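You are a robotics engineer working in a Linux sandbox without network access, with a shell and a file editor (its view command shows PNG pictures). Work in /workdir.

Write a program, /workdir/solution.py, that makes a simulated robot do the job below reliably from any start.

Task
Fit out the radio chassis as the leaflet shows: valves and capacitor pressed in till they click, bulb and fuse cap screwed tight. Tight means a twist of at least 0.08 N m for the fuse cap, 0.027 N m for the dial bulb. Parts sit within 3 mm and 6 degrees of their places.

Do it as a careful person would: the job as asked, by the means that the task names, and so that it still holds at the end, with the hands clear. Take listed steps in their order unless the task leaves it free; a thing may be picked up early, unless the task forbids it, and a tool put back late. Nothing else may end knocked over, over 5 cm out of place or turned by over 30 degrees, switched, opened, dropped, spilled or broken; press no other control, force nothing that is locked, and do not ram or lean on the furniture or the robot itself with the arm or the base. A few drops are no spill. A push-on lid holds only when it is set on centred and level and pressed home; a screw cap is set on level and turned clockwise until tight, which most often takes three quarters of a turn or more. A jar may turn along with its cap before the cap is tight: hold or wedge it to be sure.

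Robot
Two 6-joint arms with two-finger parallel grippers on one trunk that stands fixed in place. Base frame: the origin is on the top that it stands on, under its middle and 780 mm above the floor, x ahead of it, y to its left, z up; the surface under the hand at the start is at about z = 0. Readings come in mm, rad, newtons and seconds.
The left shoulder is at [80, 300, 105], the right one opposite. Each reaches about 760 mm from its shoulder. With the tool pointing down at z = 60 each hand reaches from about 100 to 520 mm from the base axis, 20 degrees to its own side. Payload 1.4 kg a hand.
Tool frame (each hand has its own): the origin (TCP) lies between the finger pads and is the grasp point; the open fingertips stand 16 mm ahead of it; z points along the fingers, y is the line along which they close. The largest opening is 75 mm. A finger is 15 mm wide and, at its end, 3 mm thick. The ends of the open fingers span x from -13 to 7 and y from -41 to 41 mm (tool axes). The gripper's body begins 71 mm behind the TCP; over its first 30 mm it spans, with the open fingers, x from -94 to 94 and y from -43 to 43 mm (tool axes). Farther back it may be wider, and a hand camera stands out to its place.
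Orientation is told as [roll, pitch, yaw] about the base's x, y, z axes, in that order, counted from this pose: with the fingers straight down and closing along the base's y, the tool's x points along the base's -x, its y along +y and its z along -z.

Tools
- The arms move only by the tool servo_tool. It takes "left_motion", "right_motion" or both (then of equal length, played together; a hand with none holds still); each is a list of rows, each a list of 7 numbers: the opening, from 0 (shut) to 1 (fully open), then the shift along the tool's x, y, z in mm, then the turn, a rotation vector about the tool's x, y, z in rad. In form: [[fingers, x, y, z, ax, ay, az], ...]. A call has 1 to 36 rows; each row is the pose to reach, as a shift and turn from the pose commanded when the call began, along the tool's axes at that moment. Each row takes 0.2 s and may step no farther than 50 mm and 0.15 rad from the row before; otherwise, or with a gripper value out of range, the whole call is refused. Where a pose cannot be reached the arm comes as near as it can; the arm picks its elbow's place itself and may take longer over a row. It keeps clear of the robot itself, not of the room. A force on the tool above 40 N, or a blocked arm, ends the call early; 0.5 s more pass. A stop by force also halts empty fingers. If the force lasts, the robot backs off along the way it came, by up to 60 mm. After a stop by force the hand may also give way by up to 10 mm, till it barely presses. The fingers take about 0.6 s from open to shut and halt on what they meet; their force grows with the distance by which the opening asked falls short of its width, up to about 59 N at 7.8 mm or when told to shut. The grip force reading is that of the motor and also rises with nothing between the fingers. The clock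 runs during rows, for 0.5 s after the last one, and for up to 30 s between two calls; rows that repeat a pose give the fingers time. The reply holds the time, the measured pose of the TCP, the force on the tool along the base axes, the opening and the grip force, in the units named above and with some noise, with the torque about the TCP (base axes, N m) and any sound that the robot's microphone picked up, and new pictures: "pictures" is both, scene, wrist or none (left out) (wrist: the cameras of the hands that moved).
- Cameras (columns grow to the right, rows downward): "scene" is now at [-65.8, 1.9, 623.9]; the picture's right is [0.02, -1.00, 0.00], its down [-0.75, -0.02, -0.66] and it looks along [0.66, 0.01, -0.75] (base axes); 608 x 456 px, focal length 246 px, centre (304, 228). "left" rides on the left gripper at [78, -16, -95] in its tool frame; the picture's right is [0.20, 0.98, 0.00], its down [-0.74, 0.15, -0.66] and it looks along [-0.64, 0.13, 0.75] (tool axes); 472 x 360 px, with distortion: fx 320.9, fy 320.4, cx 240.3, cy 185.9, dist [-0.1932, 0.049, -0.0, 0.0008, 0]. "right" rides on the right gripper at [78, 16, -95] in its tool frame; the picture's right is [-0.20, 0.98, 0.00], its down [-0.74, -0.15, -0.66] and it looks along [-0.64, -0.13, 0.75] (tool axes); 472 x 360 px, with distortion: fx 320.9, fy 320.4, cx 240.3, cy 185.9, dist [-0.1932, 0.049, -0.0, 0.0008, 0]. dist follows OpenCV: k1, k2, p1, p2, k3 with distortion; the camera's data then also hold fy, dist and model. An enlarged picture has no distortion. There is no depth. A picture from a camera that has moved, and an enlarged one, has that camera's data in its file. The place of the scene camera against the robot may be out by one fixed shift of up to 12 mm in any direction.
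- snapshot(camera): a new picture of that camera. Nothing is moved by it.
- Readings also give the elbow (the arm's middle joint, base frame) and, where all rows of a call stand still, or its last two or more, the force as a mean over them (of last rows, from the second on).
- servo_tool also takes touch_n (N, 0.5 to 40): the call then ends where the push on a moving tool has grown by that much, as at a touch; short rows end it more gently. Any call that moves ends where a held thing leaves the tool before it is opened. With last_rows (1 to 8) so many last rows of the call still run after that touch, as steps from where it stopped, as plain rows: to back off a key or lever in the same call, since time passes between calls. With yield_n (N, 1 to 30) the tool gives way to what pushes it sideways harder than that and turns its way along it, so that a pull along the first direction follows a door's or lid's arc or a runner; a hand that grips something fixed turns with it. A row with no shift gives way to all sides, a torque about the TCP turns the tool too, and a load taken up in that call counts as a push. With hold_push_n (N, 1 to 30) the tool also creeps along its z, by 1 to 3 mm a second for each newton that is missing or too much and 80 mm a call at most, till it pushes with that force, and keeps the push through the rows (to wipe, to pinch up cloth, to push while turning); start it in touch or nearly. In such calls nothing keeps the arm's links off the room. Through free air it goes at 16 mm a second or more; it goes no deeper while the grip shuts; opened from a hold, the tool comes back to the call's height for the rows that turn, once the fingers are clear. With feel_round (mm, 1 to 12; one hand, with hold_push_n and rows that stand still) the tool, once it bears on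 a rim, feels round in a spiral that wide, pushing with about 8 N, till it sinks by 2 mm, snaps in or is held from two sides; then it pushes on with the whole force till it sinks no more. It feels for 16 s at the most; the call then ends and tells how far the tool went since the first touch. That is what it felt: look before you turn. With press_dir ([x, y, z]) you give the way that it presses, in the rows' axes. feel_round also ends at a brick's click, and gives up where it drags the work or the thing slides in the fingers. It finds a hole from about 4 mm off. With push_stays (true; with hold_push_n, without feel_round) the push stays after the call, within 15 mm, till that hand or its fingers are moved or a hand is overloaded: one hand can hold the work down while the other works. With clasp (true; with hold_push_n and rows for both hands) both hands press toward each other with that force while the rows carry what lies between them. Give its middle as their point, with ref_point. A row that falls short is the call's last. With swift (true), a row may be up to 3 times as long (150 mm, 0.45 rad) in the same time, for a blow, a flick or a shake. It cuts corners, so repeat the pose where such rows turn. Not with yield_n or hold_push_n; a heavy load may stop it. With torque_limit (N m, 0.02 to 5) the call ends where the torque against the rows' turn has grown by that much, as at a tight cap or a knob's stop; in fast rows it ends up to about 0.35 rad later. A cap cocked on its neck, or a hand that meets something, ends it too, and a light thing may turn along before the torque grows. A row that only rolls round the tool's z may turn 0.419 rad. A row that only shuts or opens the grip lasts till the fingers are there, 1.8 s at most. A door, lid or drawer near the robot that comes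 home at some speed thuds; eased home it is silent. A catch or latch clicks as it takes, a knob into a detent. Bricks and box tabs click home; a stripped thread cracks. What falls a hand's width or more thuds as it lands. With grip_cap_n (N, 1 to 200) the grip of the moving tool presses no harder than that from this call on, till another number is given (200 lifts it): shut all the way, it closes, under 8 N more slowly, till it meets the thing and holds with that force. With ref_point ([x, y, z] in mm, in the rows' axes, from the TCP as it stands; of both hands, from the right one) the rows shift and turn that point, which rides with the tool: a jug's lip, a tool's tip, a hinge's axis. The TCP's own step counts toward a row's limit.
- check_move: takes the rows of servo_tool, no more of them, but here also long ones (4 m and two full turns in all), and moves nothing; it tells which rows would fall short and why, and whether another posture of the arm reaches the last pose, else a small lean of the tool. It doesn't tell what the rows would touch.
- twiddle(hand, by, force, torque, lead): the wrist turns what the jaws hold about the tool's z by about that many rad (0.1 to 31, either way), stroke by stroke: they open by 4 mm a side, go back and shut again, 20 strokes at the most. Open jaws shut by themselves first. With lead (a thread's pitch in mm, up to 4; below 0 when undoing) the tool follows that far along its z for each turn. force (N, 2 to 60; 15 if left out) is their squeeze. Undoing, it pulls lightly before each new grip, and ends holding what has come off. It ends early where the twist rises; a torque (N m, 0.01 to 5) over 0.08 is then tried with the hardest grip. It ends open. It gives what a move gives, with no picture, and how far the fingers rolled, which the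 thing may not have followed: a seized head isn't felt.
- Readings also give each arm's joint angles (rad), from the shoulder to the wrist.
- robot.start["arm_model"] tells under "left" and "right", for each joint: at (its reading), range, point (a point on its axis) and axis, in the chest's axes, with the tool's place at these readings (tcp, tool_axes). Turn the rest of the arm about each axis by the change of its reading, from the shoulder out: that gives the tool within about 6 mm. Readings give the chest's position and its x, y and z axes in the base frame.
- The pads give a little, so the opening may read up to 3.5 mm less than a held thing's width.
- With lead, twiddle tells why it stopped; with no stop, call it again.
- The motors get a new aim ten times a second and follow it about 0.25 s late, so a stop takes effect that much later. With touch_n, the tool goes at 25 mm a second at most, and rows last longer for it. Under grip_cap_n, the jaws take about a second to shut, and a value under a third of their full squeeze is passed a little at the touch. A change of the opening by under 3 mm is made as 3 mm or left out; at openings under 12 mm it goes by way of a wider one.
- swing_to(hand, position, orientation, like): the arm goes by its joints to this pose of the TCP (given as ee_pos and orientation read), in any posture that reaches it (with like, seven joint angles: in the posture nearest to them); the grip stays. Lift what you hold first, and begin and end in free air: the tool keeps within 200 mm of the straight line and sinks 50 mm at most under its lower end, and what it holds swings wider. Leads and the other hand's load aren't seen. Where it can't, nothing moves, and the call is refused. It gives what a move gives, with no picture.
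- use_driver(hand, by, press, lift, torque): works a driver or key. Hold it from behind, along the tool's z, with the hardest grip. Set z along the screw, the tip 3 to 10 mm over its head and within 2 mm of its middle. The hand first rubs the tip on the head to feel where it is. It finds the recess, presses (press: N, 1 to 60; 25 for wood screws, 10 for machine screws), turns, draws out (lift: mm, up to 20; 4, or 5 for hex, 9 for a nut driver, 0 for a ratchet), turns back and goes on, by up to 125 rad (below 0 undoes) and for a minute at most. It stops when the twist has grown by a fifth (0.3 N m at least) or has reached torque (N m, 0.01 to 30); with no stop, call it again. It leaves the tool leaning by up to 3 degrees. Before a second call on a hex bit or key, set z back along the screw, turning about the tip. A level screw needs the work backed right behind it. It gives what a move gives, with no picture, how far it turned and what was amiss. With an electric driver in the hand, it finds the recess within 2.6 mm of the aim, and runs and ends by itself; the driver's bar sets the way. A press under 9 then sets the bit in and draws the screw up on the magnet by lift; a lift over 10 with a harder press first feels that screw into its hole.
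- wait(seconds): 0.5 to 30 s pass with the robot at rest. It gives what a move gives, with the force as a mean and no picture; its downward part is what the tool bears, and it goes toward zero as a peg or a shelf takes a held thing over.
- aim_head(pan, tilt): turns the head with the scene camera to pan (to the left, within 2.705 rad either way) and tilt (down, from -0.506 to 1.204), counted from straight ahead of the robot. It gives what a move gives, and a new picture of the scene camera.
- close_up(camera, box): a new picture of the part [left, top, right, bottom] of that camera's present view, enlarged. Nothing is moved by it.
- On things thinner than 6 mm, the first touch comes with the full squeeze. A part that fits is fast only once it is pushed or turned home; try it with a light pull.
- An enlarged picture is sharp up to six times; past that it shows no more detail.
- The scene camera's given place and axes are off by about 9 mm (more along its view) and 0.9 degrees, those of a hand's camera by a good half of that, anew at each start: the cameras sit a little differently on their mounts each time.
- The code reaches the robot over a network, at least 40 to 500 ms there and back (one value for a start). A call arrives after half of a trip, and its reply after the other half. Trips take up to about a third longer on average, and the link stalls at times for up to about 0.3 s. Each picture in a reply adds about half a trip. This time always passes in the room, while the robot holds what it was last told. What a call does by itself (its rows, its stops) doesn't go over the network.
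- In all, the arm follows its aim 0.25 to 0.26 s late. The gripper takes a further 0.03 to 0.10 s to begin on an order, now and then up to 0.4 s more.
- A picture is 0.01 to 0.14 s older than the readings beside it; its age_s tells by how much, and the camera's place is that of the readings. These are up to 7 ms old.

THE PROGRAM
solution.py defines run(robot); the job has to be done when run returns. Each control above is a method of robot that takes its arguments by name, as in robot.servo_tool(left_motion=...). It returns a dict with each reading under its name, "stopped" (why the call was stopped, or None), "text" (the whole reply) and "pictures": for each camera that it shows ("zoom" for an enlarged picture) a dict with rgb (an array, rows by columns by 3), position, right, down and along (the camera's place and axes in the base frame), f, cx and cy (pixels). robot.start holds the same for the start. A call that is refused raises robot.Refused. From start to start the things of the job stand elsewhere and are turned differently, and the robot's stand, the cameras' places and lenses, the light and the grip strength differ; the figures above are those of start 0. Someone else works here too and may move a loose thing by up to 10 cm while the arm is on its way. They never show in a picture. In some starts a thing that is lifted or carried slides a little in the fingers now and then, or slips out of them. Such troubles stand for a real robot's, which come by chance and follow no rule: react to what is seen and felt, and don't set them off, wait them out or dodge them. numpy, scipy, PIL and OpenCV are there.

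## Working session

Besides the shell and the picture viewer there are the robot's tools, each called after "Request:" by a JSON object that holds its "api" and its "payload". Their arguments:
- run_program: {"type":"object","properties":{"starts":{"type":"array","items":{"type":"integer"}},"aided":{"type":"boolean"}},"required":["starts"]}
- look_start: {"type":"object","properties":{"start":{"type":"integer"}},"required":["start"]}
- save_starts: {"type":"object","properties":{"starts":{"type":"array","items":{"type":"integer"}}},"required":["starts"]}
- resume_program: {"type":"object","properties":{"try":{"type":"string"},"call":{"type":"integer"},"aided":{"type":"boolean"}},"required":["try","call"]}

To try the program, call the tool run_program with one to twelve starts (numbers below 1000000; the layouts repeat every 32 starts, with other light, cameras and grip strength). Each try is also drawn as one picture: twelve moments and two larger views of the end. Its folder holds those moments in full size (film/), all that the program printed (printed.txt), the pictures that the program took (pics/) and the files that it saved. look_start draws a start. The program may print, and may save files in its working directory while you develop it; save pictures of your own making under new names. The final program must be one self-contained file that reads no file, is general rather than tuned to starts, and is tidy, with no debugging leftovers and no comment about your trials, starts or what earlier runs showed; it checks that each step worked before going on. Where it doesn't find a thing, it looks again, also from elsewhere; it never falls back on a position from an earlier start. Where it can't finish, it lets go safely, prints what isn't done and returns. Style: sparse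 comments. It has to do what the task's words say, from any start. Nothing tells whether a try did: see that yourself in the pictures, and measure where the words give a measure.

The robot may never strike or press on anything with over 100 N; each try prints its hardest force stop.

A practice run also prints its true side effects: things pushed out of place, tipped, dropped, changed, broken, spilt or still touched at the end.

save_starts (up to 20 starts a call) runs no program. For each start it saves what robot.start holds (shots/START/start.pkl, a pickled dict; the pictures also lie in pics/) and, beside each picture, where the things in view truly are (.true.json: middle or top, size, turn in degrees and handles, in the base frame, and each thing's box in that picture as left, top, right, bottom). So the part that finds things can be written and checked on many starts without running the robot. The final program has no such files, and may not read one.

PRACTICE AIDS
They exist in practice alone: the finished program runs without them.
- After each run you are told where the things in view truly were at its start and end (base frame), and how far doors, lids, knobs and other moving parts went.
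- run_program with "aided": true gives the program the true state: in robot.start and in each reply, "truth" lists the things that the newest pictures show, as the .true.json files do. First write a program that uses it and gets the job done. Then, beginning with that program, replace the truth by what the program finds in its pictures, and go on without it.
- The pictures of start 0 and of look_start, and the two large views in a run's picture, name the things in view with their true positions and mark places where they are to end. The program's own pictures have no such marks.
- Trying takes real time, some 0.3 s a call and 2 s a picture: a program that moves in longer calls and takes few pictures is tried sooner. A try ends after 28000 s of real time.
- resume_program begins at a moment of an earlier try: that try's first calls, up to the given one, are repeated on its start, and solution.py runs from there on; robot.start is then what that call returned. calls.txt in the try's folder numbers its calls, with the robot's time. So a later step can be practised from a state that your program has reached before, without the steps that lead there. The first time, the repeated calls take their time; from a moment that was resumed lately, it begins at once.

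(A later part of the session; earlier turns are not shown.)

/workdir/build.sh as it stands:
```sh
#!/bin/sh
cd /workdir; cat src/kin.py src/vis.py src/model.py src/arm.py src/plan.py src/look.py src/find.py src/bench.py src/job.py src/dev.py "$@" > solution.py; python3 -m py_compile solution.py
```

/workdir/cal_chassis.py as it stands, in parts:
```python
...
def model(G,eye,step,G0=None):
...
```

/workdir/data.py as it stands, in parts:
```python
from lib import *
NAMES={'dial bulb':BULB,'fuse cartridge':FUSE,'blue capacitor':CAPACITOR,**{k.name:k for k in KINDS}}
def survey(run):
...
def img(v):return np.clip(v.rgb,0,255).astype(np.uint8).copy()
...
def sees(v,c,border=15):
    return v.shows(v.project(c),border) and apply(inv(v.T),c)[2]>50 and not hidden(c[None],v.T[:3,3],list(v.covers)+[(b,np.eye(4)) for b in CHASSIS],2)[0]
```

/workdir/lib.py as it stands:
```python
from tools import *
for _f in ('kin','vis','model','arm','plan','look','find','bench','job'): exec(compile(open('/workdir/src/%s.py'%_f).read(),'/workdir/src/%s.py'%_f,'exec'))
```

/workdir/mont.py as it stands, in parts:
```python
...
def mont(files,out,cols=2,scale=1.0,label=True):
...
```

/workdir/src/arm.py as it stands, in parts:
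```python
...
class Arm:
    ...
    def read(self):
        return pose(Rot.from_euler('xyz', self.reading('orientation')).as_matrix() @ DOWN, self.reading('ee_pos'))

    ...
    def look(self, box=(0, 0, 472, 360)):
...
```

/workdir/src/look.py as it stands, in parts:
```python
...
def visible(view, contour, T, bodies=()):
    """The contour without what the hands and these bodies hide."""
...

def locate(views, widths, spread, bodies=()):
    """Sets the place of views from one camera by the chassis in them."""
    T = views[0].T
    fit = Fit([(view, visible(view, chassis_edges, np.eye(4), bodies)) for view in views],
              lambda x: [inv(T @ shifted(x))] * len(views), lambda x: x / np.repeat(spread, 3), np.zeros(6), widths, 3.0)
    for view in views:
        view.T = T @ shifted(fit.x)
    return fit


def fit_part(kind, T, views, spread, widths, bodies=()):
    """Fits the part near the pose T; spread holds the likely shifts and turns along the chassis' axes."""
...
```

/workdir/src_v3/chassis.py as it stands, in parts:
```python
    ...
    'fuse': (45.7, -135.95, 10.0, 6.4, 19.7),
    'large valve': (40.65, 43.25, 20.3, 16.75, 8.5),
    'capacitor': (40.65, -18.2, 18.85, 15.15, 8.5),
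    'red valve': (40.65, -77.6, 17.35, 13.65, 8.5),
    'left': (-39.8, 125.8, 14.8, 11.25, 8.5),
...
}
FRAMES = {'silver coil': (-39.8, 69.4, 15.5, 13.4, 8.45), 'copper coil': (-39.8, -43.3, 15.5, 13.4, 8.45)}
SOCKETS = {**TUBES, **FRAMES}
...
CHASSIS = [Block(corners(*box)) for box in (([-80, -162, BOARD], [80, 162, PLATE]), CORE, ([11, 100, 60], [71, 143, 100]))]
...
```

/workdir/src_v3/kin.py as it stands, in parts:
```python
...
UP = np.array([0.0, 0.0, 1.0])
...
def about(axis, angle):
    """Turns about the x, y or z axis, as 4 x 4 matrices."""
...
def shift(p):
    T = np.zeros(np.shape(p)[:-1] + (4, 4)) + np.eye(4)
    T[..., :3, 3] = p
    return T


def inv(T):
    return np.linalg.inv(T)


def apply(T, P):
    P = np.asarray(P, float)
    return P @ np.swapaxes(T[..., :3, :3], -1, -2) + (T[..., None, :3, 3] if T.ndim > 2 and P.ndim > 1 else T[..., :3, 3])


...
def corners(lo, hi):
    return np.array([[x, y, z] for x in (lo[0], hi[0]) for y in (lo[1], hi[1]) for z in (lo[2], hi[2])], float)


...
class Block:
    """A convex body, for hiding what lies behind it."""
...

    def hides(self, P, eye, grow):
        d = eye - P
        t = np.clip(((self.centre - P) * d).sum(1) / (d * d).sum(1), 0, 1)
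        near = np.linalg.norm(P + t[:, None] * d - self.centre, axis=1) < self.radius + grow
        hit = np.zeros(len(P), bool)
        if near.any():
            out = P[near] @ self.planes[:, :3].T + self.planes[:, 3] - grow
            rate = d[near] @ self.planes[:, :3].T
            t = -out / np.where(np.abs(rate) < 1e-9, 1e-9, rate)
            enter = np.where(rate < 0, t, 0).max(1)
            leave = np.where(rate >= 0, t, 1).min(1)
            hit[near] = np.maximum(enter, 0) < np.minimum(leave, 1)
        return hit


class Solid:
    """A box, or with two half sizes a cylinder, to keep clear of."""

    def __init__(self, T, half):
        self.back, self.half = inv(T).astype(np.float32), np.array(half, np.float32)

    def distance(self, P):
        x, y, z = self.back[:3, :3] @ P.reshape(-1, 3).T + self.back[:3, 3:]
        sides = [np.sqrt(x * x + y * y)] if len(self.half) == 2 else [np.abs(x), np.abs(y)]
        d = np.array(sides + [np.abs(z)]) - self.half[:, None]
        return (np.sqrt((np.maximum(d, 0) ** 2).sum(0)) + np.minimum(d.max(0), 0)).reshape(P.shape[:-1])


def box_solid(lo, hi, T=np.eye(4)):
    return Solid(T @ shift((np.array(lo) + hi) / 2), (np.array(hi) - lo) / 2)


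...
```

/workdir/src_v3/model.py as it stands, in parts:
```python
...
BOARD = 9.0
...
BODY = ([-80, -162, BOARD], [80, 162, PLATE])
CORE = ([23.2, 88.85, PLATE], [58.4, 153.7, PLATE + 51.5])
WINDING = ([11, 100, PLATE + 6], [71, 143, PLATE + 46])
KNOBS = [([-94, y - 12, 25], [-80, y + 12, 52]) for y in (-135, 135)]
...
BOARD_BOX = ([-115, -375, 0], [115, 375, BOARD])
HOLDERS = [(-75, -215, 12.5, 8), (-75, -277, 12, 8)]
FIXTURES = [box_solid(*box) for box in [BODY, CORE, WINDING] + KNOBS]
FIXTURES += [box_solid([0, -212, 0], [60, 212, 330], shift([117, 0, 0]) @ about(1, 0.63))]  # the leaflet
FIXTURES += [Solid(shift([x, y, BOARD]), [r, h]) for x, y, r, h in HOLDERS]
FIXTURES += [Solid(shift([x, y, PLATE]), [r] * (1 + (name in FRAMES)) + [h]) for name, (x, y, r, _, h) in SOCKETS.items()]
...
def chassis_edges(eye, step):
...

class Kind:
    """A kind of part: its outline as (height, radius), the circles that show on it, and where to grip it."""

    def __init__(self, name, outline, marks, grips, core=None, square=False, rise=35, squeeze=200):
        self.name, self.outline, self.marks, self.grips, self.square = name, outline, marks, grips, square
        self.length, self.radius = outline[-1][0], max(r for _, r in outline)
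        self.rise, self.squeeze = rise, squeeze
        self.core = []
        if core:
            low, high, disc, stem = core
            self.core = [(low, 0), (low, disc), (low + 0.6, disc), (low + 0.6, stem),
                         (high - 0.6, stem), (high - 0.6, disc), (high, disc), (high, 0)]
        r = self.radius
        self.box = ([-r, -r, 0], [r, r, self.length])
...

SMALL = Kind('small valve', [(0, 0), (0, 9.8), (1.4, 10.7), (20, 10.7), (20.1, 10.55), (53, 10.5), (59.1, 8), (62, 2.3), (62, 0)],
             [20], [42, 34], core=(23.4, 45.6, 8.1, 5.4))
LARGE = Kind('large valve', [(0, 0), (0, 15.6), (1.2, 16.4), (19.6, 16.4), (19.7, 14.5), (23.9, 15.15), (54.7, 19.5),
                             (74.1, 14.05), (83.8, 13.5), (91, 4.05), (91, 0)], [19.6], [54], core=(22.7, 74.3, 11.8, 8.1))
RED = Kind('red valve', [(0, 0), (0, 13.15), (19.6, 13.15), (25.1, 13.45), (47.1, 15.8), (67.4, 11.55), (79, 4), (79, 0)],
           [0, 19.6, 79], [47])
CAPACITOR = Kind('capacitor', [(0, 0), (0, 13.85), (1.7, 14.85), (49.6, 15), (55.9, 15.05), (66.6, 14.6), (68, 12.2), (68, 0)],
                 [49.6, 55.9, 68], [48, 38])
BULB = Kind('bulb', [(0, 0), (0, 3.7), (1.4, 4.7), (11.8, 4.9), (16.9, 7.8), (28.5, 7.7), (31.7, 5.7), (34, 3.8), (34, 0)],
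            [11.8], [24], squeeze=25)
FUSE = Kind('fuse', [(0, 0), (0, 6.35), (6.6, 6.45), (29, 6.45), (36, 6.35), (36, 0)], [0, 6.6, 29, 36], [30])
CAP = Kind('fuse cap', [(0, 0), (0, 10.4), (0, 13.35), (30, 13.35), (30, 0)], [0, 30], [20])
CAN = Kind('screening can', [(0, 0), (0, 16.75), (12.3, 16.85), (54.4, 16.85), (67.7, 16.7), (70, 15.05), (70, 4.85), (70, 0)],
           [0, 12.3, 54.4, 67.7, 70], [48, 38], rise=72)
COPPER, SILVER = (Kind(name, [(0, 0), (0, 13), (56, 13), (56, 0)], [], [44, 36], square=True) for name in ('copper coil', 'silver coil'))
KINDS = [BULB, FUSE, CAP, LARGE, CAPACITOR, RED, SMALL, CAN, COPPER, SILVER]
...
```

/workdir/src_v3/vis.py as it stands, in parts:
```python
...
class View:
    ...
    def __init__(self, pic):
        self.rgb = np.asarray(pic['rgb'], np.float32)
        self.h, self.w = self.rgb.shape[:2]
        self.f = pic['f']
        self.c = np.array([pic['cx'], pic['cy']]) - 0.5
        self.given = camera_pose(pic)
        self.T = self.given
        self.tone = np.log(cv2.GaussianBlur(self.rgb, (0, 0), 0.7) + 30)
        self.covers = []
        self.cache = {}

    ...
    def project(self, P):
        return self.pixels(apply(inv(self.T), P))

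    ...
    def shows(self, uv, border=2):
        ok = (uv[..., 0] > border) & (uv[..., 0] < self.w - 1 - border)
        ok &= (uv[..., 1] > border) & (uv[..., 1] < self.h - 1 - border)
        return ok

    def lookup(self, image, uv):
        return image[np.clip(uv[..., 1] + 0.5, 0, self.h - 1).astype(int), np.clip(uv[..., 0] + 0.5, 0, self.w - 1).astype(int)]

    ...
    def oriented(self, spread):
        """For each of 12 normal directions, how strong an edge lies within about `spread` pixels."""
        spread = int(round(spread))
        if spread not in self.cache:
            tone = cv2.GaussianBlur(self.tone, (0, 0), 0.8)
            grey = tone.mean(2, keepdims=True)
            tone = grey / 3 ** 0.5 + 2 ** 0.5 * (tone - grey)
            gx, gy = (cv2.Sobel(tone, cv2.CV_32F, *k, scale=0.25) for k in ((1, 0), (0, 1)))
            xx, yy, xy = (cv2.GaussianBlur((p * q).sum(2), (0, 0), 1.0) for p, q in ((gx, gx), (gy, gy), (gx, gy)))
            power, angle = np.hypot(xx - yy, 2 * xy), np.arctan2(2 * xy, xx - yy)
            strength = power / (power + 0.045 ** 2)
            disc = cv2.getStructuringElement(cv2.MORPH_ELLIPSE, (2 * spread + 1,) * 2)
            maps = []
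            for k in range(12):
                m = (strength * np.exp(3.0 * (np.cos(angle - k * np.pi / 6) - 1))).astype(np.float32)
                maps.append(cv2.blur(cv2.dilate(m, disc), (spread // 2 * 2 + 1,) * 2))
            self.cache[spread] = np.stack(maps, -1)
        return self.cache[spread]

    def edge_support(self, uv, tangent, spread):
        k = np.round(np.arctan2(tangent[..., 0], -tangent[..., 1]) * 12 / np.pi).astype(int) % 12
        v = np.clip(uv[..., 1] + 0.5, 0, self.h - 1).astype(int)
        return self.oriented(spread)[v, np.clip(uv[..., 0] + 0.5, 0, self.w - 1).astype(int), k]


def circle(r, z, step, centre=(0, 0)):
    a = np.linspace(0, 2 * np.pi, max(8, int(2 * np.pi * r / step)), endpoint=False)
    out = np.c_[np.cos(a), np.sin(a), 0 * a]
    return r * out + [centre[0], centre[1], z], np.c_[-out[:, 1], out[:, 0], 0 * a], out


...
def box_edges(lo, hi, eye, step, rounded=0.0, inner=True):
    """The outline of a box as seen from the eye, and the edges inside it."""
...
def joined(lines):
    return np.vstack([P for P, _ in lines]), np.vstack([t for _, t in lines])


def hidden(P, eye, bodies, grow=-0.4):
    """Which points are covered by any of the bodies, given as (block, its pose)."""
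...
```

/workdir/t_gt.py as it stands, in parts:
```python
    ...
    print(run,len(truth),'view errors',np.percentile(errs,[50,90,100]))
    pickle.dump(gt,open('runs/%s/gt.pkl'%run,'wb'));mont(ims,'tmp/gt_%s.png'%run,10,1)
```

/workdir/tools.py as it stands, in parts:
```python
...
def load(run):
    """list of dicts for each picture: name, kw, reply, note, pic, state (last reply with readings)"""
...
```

View /workdir/tmp/a.png

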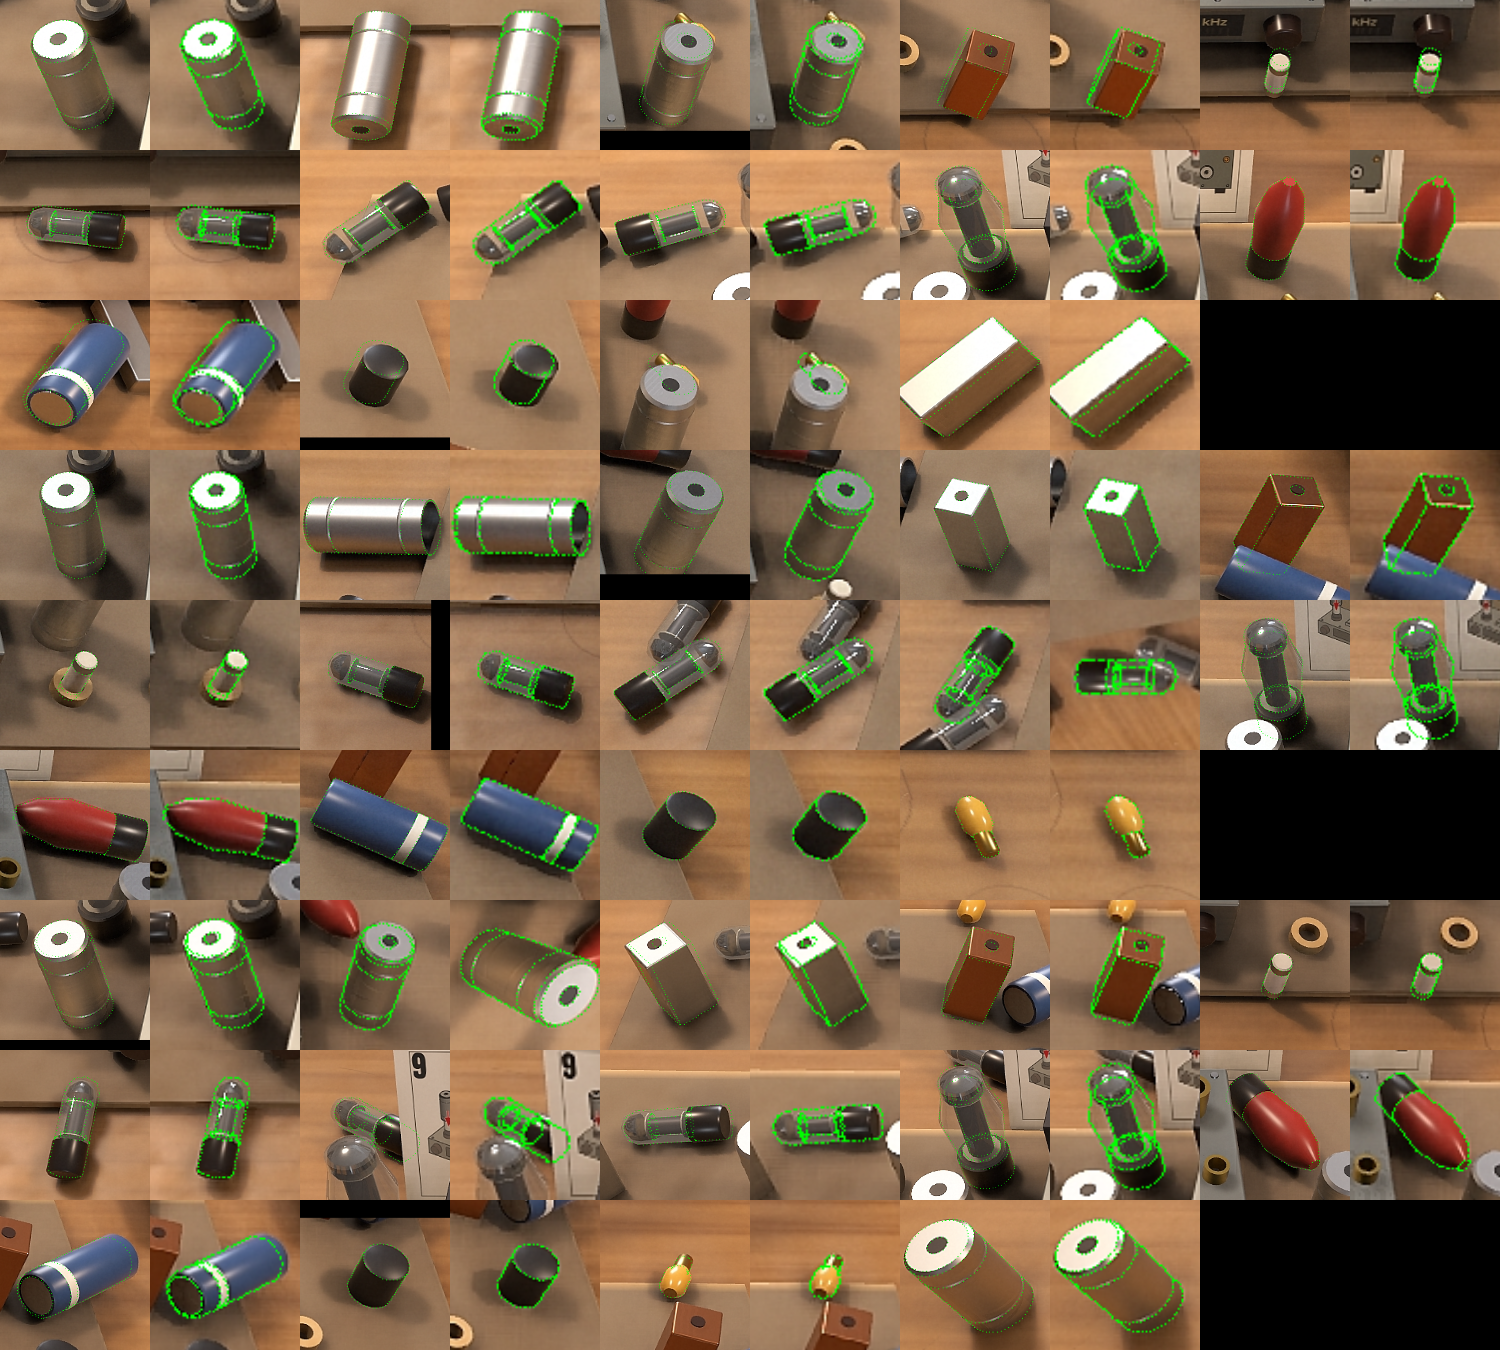

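```bash
cd /workdir && cat > t_col.py <<'E'
from data import *
ZONES={'bulb':[(1,11,'brass'),(14,32,'amber')],'fuse':[(1,35,'fuse')],'fuse cap':[(3,28,'cap')],'large valve':[(2,18,'base'),(26,88,'glass')],'small valve':[(2,18,'base'),(24,59,'glass')],
'red valve':[(2,17,'rbase'),(23,75,'red')],'capacitor':[(3,47,'blue'),(51,54,'stripe'),(58,66,'blue')],'screening can':[(5,69,'can')],'copper coil':[(3,54,'copper')],'silver coil':[(3,54,'silver')]}
def feat(rgb):
    l=np.log(rgb+6);return np.stack([l.mean(-1),l[...,0]-l[...,1],l[...,1]-l[...,2]],-1)
S={}
for run in ['010_start%d'%s for s in range(32,40)]:
    ov,hi,hand,truth=survey(run);gt=[(NAMES[n],T) for n,T in pickle.load(open('runs/%s/gt.pkl'%run,'rb'))]
    bodies=[(k.block,T) for k,T in gt];fix=[(b,np.eye(4)) for b in CHASSIS];rng=np.random.default_rng(0)
    def samp(v,P,bod):
        uv=v.project(P);ok=v.shows(uv,4)&(apply(inv(v.T),P)[:,2]>50)&~hidden(P,v.T[:3,3],list(v.covers)+fix+bod,4)
        return feat(v.lookup(cv2.GaussianBlur(v.rgb,(0,0),1),uv[ok]))
    B=np.c_[rng.uniform(-110,110,1500),rng.uniform(-370,370,1500),np.full(1500,9)];B=B[(np.abs(B[:,1])>170)|(B[:,0]<-90)]
    Tb=np.c_[rng.uniform(-240,200,2500),rng.uniform(-430,450,2500),np.zeros(2500)];Tb=Tb[((np.abs(Tb[:,0])>122)|(np.abs(Tb[:,1])>385))&((Tb[:,0]<100)|(np.abs(Tb[:,1])>240))]
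    for cam in('scene','left','right'):
        vs=[v for v in ov+hand if v.tag==cam];bs=[samp(v,B,bodies) for v in vs];ref=np.median(np.vstack(bs),0)
        if run[-1] in '24':print(run,cam,ref,[round(float(np.median(b[:,0])-ref[0]),2) for b in bs if len(b)>40])
        S.setdefault('board',[]).append(np.vstack(bs)-ref)
        for v in vs:
            S.setdefault('table',[]).append(samp(v,Tb,bodies)-ref)
            for i,(k,T) in enumerate(gt):
                if np.linalg.norm(T[:3,3]-v.T[:3,3])>(900 if cam=='scene' else 450):continue
                up=T[2,2]>.8
                for a,b,c in ZONES[k.name]:
                    S.setdefault(c+('^' if up else ''),[]).append(samp(v,apply(T,np.linspace(a,b,8)[:,None]*UP),bodies[:i]+bodies[i+1:])-ref)
S={k:np.vstack(v) for k,v in S.items()};pickle.dump(S,open('tmp/col.pkl','wb'))
ims=[]
for k,x in sorted(S.items()):
    print('%8s'%k,len(x),*[np.percentile(x[:,j],[5,25,50,75,95]) for j in range(3)])
    im=np.full((200,400,3),255,np.uint8);y=S['table'][::20];z=S['board'][::10]
    for d,col in((y,(255,200,150)),(z,(190,190,190)),(x[rng.permutation(len(x))[:800]],(0,0,255))):
        for L,a,b in d:
            cv2.circle(im,(int(90+a*80),int(110-b*70)),0,col,-1);cv2.circle(im,(int(300+(a+b)*45),int(90-L*50)),0,col,-1)
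    cv2.putText(im,k,(2,14),0,.5,(0,0,0));im[:,0]=im[0]=0;ims.append(im)
mont(ims,'tmp/a.png',4,1)
E
./py t_col.py
```

```text
010_start32 scene [4.94 0.23 0.26] [0.01, -0.02]
010_start32 left [4.71 0.24 0.3 ] [-0.06, -0.02, 0.02, -0.01, -0.08, 0.01, 0.09]
010_start32 right [4.76 0.28 0.3 ] [-0.34, 0.06, 0.03, -0.04, -0.18, 0.02, 0.05]
010_start34 scene [4.82 0.19 0.22] [0.01, -0.02]
010_start34 left [4.74 0.23 0.25] [-0.23, 0.02, -0.02, 0.02, -0.07, 0.03, 0.03]
010_start34 right [4.73 0.22 0.25] [0.06, 0.03, 0.05, -0.04, -0.1, -0.06, 0.08]
   amber 299 [-0.21  0.05  0.19  0.3   0.44] [-0.06  0.05  0.09  0.12  0.16] [0.29 0.42 0.51 0.61 0.72]
    base 920 [-1.34 -1.1  -0.78 -0.41  0.03] [-0.14 -0.11 -0.09 -0.05  0.04] [-0.21 -0.17 -0.16 -0.14 -0.01]
   base^ 192 [-1.31 -0.8  -0.6  -0.26 -0.03] [-0.11 -0.1  -0.08 -0.06 -0.03] [-0.16 -0.13 -0.09 -0.08 -0.06]
    blue 654 [-0.51 -0.25 -0.1   0.15  0.65] [-0.43 -0.38 -0.28 -0.21 -0.01] [-0.58 -0.54 -0.45 -0.3  -0.01]
   board 30969 [-0.64 -0.16  0.    0.07  0.16] [-0.02 -0.01  0.    0.01  0.02] [-0.03 -0.01  0.    0.01  0.02]
   brass 315 [-0.63 -0.34 -0.03  0.24  0.44] [-0.11 -0.02  0.03  0.12  0.2 ] [0.09 0.25 0.38 0.51 0.65]
     can 96 [-0.57  0.08  0.35  0.48  0.61] [-0.19 -0.16 -0.15 -0.13 -0.09] [-0.24 -0.21 -0.2  -0.19 -0.16]
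    can^ 780 [-0.6  -0.42 -0.33  0.    0.73] [-0.2  -0.14 -0.03  0.    0.14] [-0.25 -0.19 -0.04  0.02  0.19]
    cap^ 328 [-1.5  -0.79 -0.6  -0.46 -0.31] [-0.13 -0.12 -0.11 -0.09  0.06] [-0.2  -0.19 -0.18 -0.16  0.05]
 copper^ 336 [-1.11 -0.99 -0.8  -0.28  0.46] [-0.1   0.27  0.37  0.5   0.63] [-0.06  0.16  0.29  0.61  0.9 ]
    fuse 56 [-0.09  0.32  0.53  0.65  0.76] [-0.18 -0.15 -0.12 -0.1  -0.05] [-0.21 -0.16 -0.13 -0.12 -0.09]
   fuse^ 212 [-0.56 -0.33 -0.    0.43  0.64] [-0.15 -0.11 -0.06 -0.01  0.05] [-0.14 -0.12 -0.08 -0.02  0.06]
   glass 909 [-0.48 -0.29 -0.17 -0.06  0.17] [-0.17 -0.15 -0.14 -0.12 -0.07] [-0.23 -0.2  -0.19 -0.16 -0.11]
  glass^ 176 [-0.82 -0.74 -0.66 -0.38  0.08] [-0.18 -0.13 -0.09 -0.07 -0.05] [-0.22 -0.19 -0.15 -0.12 -0.1 ]
   rbase 124 [-1.78 -1.19 -0.73 -0.5  -0.11] [-0.12 -0.1  -0.07  0.02  0.57] [-0.21 -0.17 -0.15 -0.11 -0.02]
  rbase^ 139 [-1.7  -1.45 -1.2  -0.97 -0.84] [0.15 0.52 0.7  0.84 0.92] [0.05 0.1  0.13 0.17 0.2 ]
     red 138 [-0.75 -0.47 -0.23  0.01  0.32] [0.13 0.38 0.65 0.79 0.9 ] [-0.2  -0.14 -0.11 -0.06 -0.01]
    red^ 104 [-1.36 -1.01 -0.85 -0.73 -0.55] [0.69 0.81 0.9  0.93 0.95] [-0.1   0.01  0.07  0.12  0.16]
  silver 81 [-0.39  0.2   0.41  0.64  0.75] [-0.21 -0.19 -0.15 -0.14  0.05] [-0.24 -0.21 -0.2  -0.19  0.02]
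 silver^ 206 [-0.53 -0.38 -0.13  0.49  0.8 ] [-0.23 -0.16 -0.04  0.02  0.15] [-0.25 -0.2  -0.13  0.04  0.19]
  stripe 320 [-0.22 -0.11 -0.01  0.42  0.65] [-0.4  -0.33 -0.27 -0.2  -0.14] [-0.56 -0.5  -0.41 -0.29 -0.16]
   table 39043 [-0.25 -0.09  0.02  0.13  0.27] [0.05 0.1  0.13 0.15 0.18] [0.04 0.12 0.16 0.21 0.27]
```

View /workdir/tmp/a.png

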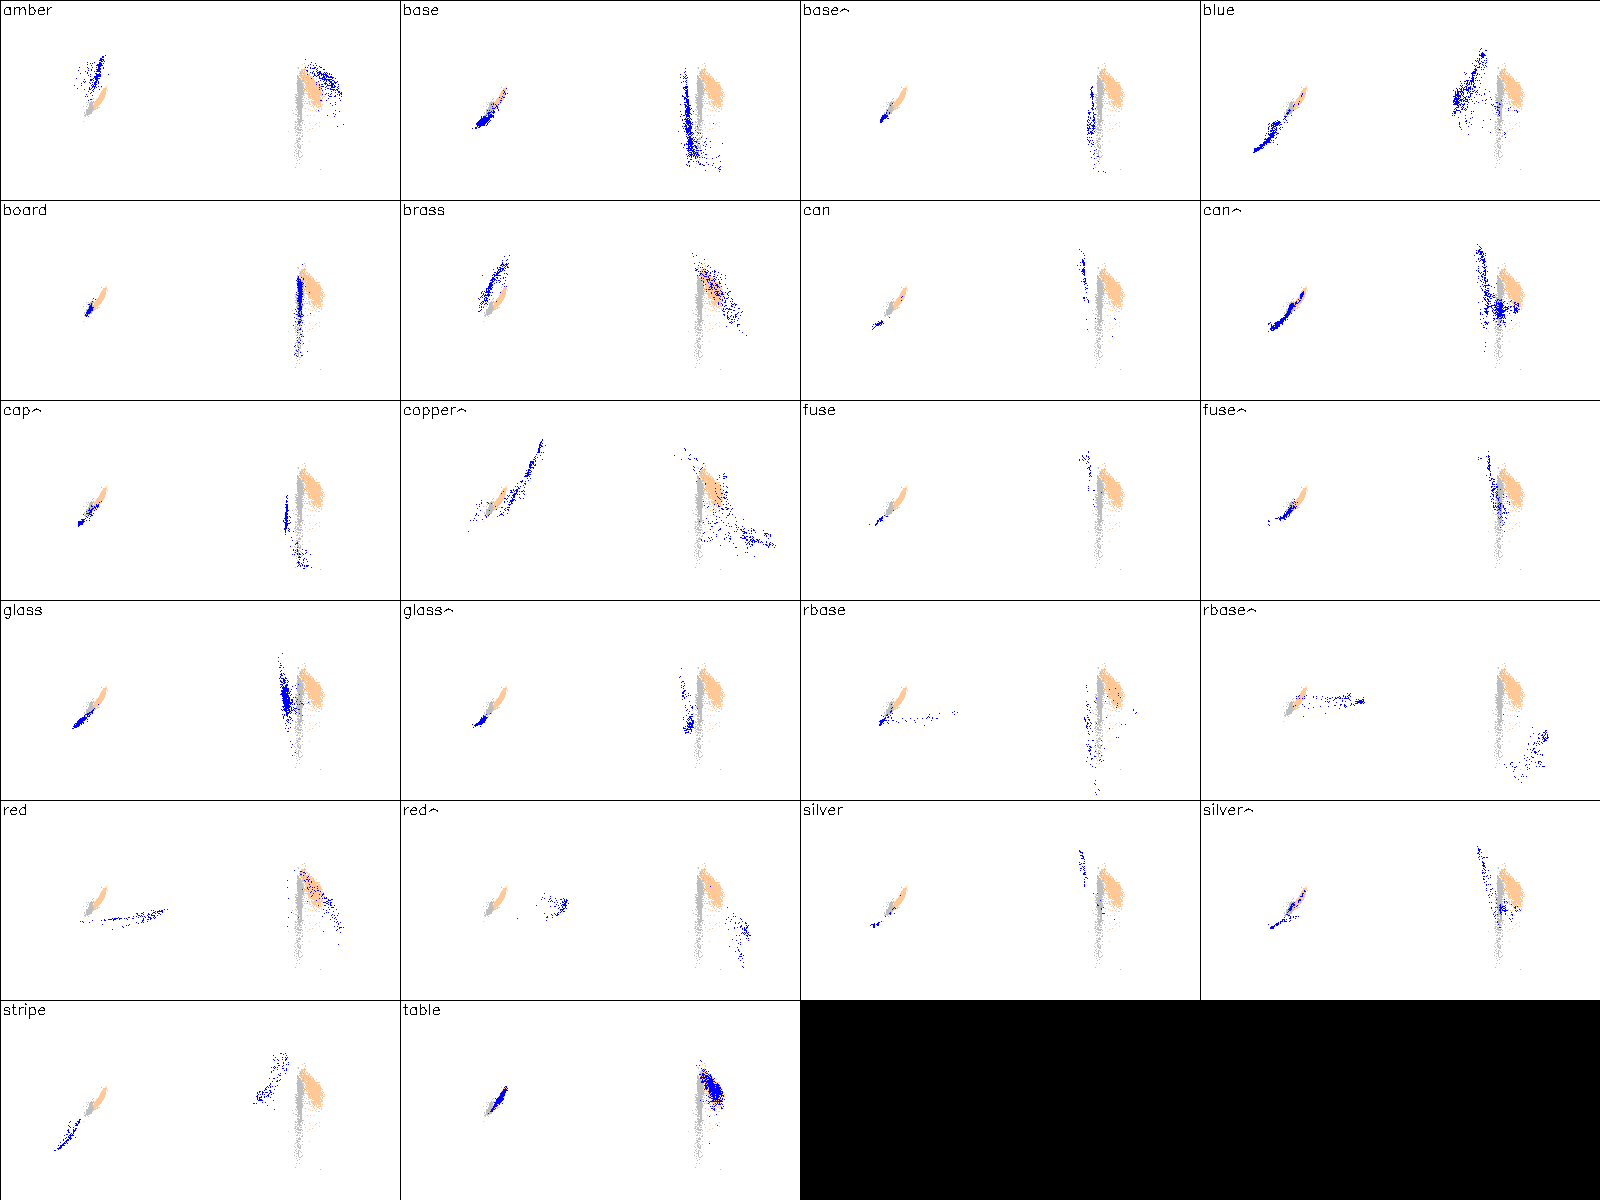

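```bash
cd /workdir && python3 - <<'E'
p='src/vis.py';s=open(p).read()
s=s.replace("""        self.rgb = np.asarray(pic['rgb'], np.float32)
""","""        self.rgb = np.asarray(pic['rgb'], np.uint8)
""")
s=s.replace("""        self.tone = np.log(cv2.GaussianBlur(self.rgb, (0, 0), 0.7) + 30)
        self.covers = []
""","""        self.tone = np.log(cv2.GaussianBlur(self.rgb.astype(np.float32), (0, 0), 0.7) + 30)
        self.covers = []
        self.colours = self.depth = None
""")
s=s.replace("""            self.cache[spread] = np.stack(maps, -1)""","""            self.cache[spread] = np.stack([(255 * m).astype(np.uint8) for m in maps], -1)""")
s=s.replace("""        return self.oriented(spread)[v, np.clip(uv[..., 0] + 0.5, 0, self.w - 1).astype(int), k]""","""        return self.oriented(spread)[v, np.clip(uv[..., 0] + 0.5, 0, self.w - 1).astype(int), k] / np.float32(255)

    def hues(self):
        \"\"\"Brightness, warmth and redness against yellowness, as logarithms.\"\"\"
        logs = np.log(cv2.GaussianBlur(self.rgb.astype(np.float32), (0, 0), 1.0) + 6)
        return logs @ np.array([[1 / 3, 1, 1], [1 / 3, 0, -2], [1 / 3, -1, 1]], np.float32)""")
open(p,'w').write(s)

p='src/kin.py';s=open(p).read()
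a=s.index("    def hides(self, P, eye, grow):");b=s.index("class Solid:")
s=s[:a]+'''    def entry(self, P, d, grow):
        """After what share of the way d from each point the body is met; infinite where it is not."""
        P, d = np.broadcast_arrays(P, d)
        t = np.clip(((self.centre - P) * d).sum(1) / (d * d).sum(1), 0, 1)
        near = np.linalg.norm(P + t[:, None] * d - self.centre, axis=1) < self.radius + grow
        share = np.full(len(P), np.inf)
        if near.any():
            out = P[near] @ self.planes[:, :3].T + self.planes[:, 3] - grow
            rate = d[near] @ self.planes[:, :3].T
            t = -out / np.where(np.abs(rate) < 1e-9, 1e-9, rate)
            enter = np.where(rate < 0, t, 0).max(1, initial=0)
            share[near] = np.where(enter < np.where(rate >= 0, t, 1).min(1, initial=1), enter, np.inf)
        return share

    def hides(self, P, eye, grow):
        return np.isfinite(self.entry(P, eye - P, grow))


'''+s[b:]
open(p,'w').write(s)

p='src/model.py';s=open(p).read()
s=s.replace('''class Kind:
    """A kind of part: its outline as (height, radius), the circles that show on it, and where to grip it."""

    def __init__(self, name, outline, marks, grips, core=None, square=False, rise=35, squeeze=200):
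        self.name, self.outline, self.marks, self.grips, self.square = name, outline, marks, grips, square
''','''def landmarks(eye, step):
    P, tangent = joined(box_edges(*BOARD_BOX, eye, 3 * step) + [circle(r, BOARD + h, step, (x, y))[:2] for x, y, r, h in HOLDERS])
    seen = ~hidden(P, eye, FURNITURE)
    return joined([(P[seen], tangent[seen]), chassis_edges(eye, step)])


# ranges of brightness, warmth and redness against the board
COLOURS = {
    'dark': [(-9, -0.45), (-0.45, 0.1), (-0.1, 0.2)],
    'grey': [(-0.9, 0.35), (-0.5, -0.14), (-0.08, 0.15)],
    'metal': [(-0.4, 9), (-0.55, -0.14), (-0.1, 0.15)],
    'amber': [(-0.8, 9), (0.1, 1.2), (-0.9, -0.22)],
    'red': [(-9, 9), (0, 1.5), (0.4, 2)],
    'blue': [(-9, 9), (-1.5, -0.5), (-0.05, 0.4)],
    'copper': [(-9, 9), (0.52, 2), (-0.35, 0.35)],
}


class Kind:
    """A kind of part: its outline as (height, radius), the circles that show on it, where to grip it, and its colours upward."""

    def __init__(self, name, outline, marks, grips, zones, core=None, square=False, rise=35, squeeze=200):
        self.name, self.outline, self.marks, self.grips, self.square = name, outline, marks, grips, square
        self.borders, self.colours = zones[1::2], np.array([list(COLOURS).index(colour) for colour in zones[::2]])
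''')
s=s.replace("[20], [42, 34], core=","[20], [42, 34], ['dark', 20, 'grey'], core=")
s=s.replace("[19.6], [54], core=(22.7, 74.3, 11.8, 8.1))","[19.6], [54], ['dark', 20, 'grey'],\n             core=(22.7, 74.3, 11.8, 8.1))")
s=s.replace("[0, 19.6, 79], [47])","[0, 19.6, 79], [47], ['dark', 20, 'red'])")
s=s.replace("[49.6, 55.9, 68], [48, 38])","[49.6, 55.9, 68], [48, 38], ['blue', 50, 'metal', 56, 'blue'])")
s=s.replace("[11.8], [24], squeeze=25)","[11.8], [24], ['amber'], squeeze=25)")
s=s.replace("[0, 6.6, 29, 36], [30])","[0, 6.6, 29, 36], [30], ['metal'])")
s=s.replace("[0, 30], [20])","[0, 30], [20], ['dark'])")
s=s.replace("[48, 38], rise=72)","[48, 38], ['dark', 0, 'metal'], rise=72)")
s=s.replace("""COPPER, SILVER = (Kind(name, [(0, 0), (0, 13), (56, 13), (56, 0)], [], [44, 36], square=True) for name in ('copper coil', 'silver coil'))""",
"""COPPER, SILVER = (Kind(name, [(0, 0), (0, 13), (56, 13), (56, 0)], [], [44, 36], [colour], square=True)
                  for name, colour in [('copper coil', 'copper'), ('silver coil', 'metal')])""")
s=s.replace("""FIXTURES = [box_solid(*box) for box in [BODY, CORE, WINDING] + KNOBS]
FIXTURES += [box_solid([0, -212, 0], [60, 212, 330], shift([117, 0, 0]) @ about(1, 0.63))]  # the leaflet
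""","""LEAFLET, LEAFLET_POSE = ([0, -212, 0], [60, 212, 330]), shift([117, 0, 0]) @ about(1, 0.63)
FURNITURE = [(block, np.eye(4)) for block in CHASSIS] + [(Block(corners(*LEAFLET)), LEAFLET_POSE)]
FIXTURES = [box_solid(*box) for box in [BODY, CORE, WINDING] + KNOBS] + [box_solid(*LEAFLET, LEAFLET_POSE)]
""")
open(p,'w').write(s)
p='src/look.py';s=open(p).read()
s=s.replace("def locate(views, widths, spread, bodies=()):","def locate(views, widths, spread, bodies=(), marks=chassis_edges):").replace("visible(view, chassis_edges, np.eye(4), bodies)","visible(view, marks, np.eye(4), bodies)")
open(p,'w').write(s)
E
cat > t_land.py <<'E'
from data import *
ims=[]
for run in ['010_start%d'%s for s in range(32,40)]:
    ov,hi,hand,truth=survey(run);gt=[(NAMES[n],T) for n,T in pickle.load(open('runs/%s/gt.pkl'%run,'rb'))];e=[[],[]]
    for k in(0,1):
        if k:
            f=locate(ov+hi,[3,2,1],(4,.006),marks=landmarks)
            for v in hand:f=locate([v],[3,2,1],(2,.005),marks=landmarks)
        for kind,c,tilt,yaw in truth:
            T=min([T for kk,T in gt if kk is kind],key=lambda T:np.linalg.norm((T@kind.middle)[:3,3]-c));T=shift(c-(T@kind.middle)[:3,3])@T
            for v in ov+hand:
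                if sees(v,c) and np.linalg.norm(c-v.T[:3,3])<(480 if v.tag!='scene' else 2000):
                    e[k].append([*fit_part(kind,T,[v],np.r_[3,3,.01,[.001]*3],[3,2,1]).x[:2],v.tag=='scene'])
    e=np.array(e);d=np.hypot(e[...,0],e[...,1]);sc=e[0,:,2]>0
    print(run,'hand',np.percentile(d[:,~sc],[50,90,100],axis=1).T.ravel(),'scene',np.percentile(d[:,sc],[50,90,100],axis=1).T.ravel(),np.median(e[1,:,:2],0))
    if run[-1]=='2':
        for v in ov+[hand[4],hand[12],hand[13],hand[5]]:
            im=img(v)
            for u in v.project(np.vstack([landmarks(v.T[:3,3],1)[0],apply(LEAFLET_POSE,corners(*LEAFLET))])):cv2.circle(im,tuple(np.round(u).astype(int).tolist()),0,(0,255,0),-1)
            ims.append(im)
mont(ims,'tmp/a.png',3,1)
E
./py t_land.py
```

```text
Traceback (most recent call last):
  File "/workdir/t_land.py", line 14, in <module>
    e=np.array(e);d=np.hypot(e[...,0],e[...,1]);sc=e[0,:,2]>0
ValueError: setting an array element with a sequence. The requested array has an inhomogeneous shape after 1 dimensions. The detected shape was (2,) + inhomogeneous part.
```

View /workdir/tmp/a.png

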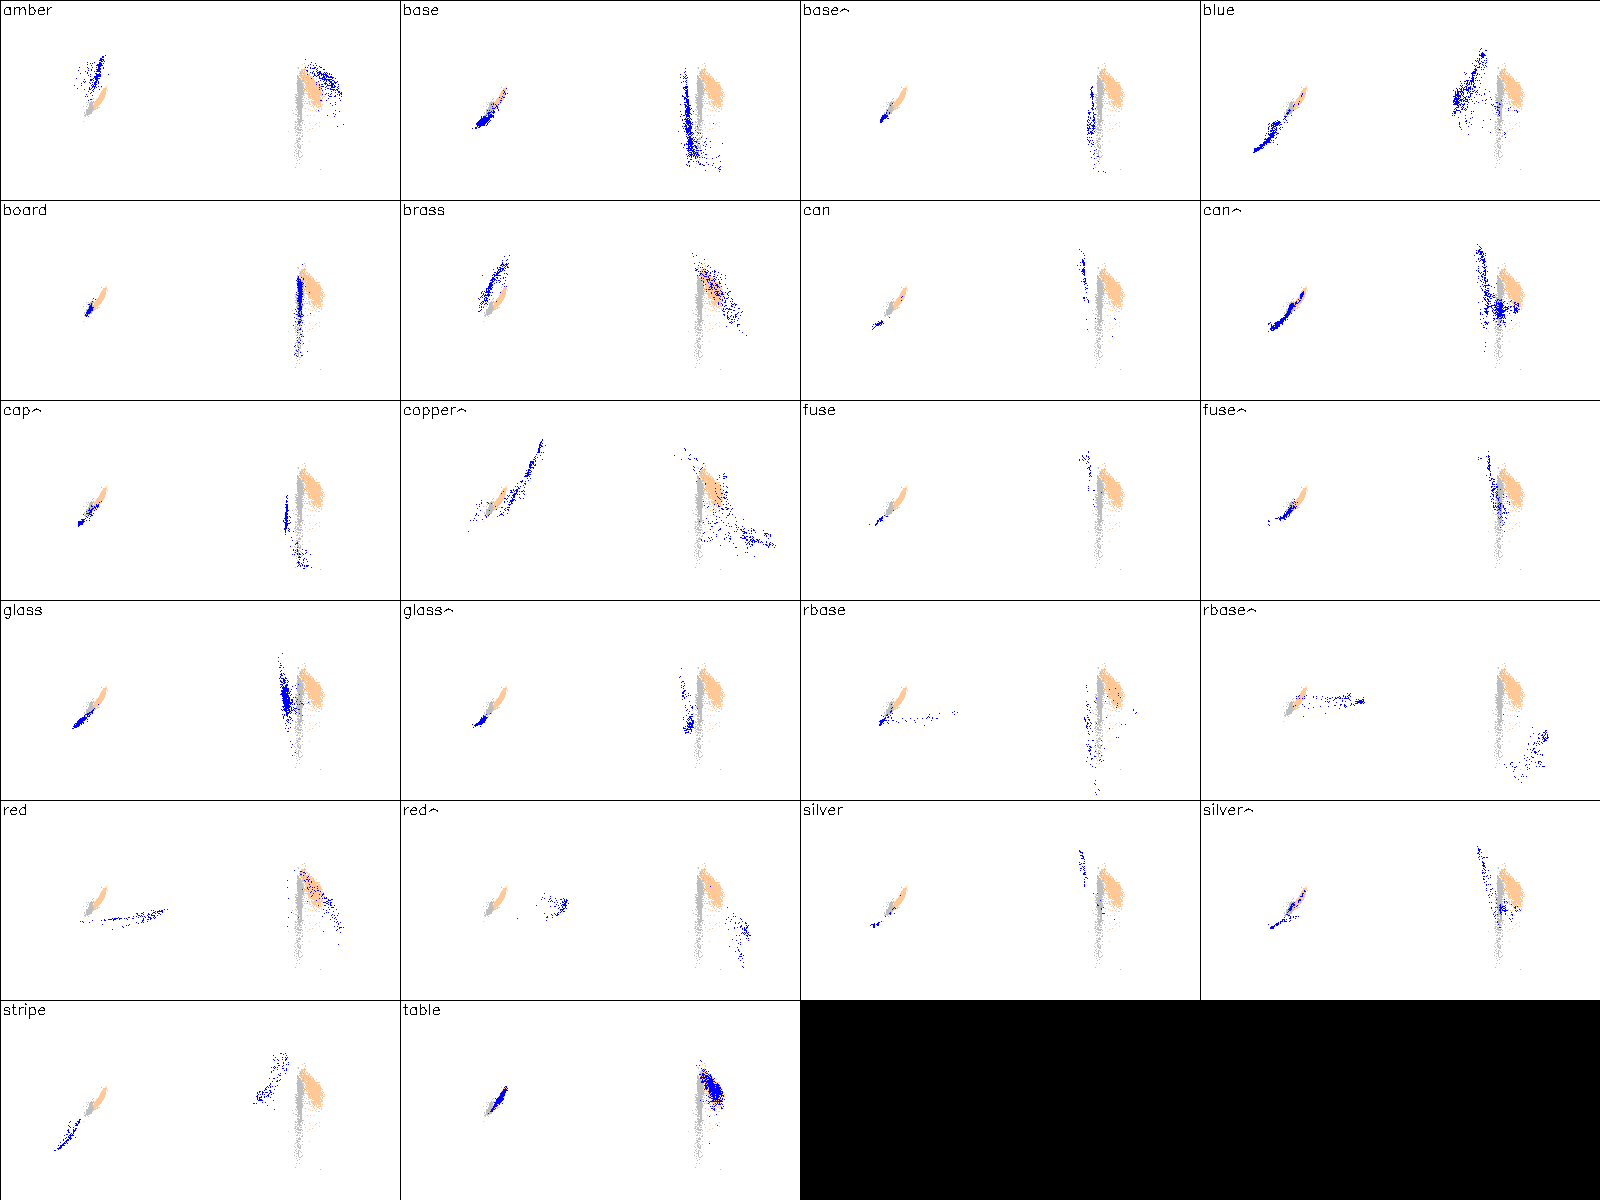

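```bash
cd /workdir && python3 - <<'E'
s=open('t_land.py').read()
s=s.replace("""    e=np.array(e);d=np.hypot(e[...,0],e[...,1]);sc=e[0,:,2]>0
    print(run,'hand',np.percentile(d[:,~sc],[50,90,100],axis=1).T.ravel(),'scene',np.percentile(d[:,sc],[50,90,100],axis=1).T.ravel(),np.median(e[1,:,:2],0))""",
"""    e=[np.array(x) for x in e]
    print(run,*[np.percentile(np.hypot(*x[x[:,2]==sc,:2].T),[50,90,100]).round(1) for sc in(0,1) for x in e],np.median(e[1][:,:2],0))""")
open('t_land.py','w').write(s)
E
./py t_land.py
```

```text
010_start32 [2.9 4.  8. ] [0.8 2.  6.3] [1.3 1.8 2.8] [0.8 1.7 1.8] [0.26 0.2 ]
010_start33 [3.2 4.7 6.8] [0.8 1.5 2.1] [1.3 2.2 2.4] [0.9 1.6 1.8] [ 0.53 -0.32]
010_start34 [1.8 3.7 5.9] [0.8 2.  5.1] [1.7 2.3 2.6] [0.9 1.5 2.1] [0.24 0.21]
010_start35 [2.3 4.  5.3] [0.8 1.6 2.7] [1.4 2.1 2.3] [1.  1.6 2. ] [0.02 0.23]
010_start36 [2.  3.3 6.4] [1.  1.6 2.7] [1.6 2.8 3. ] [1.  1.6 2.1] [ 0.3 -0.3]
010_start37 [2.8 4.5 5.2] [0.8 1.3 4.7] [1.5 2.  2.8] [0.9 1.3 1.7] [ 0.33 -0.22]
010_start38 [2.2 3.5 4.1] [0.8 1.5 2.7] [1.6 2.2 2.5] [0.9 1.5 1.6] [ 0.39 -0.17]
010_start39 [2.5 3.6 4.5] [0.9 1.9 4.6] [1.6 2.3 2.6] [0.7 1.4 1.5] [ 0.41 -0.07]
```

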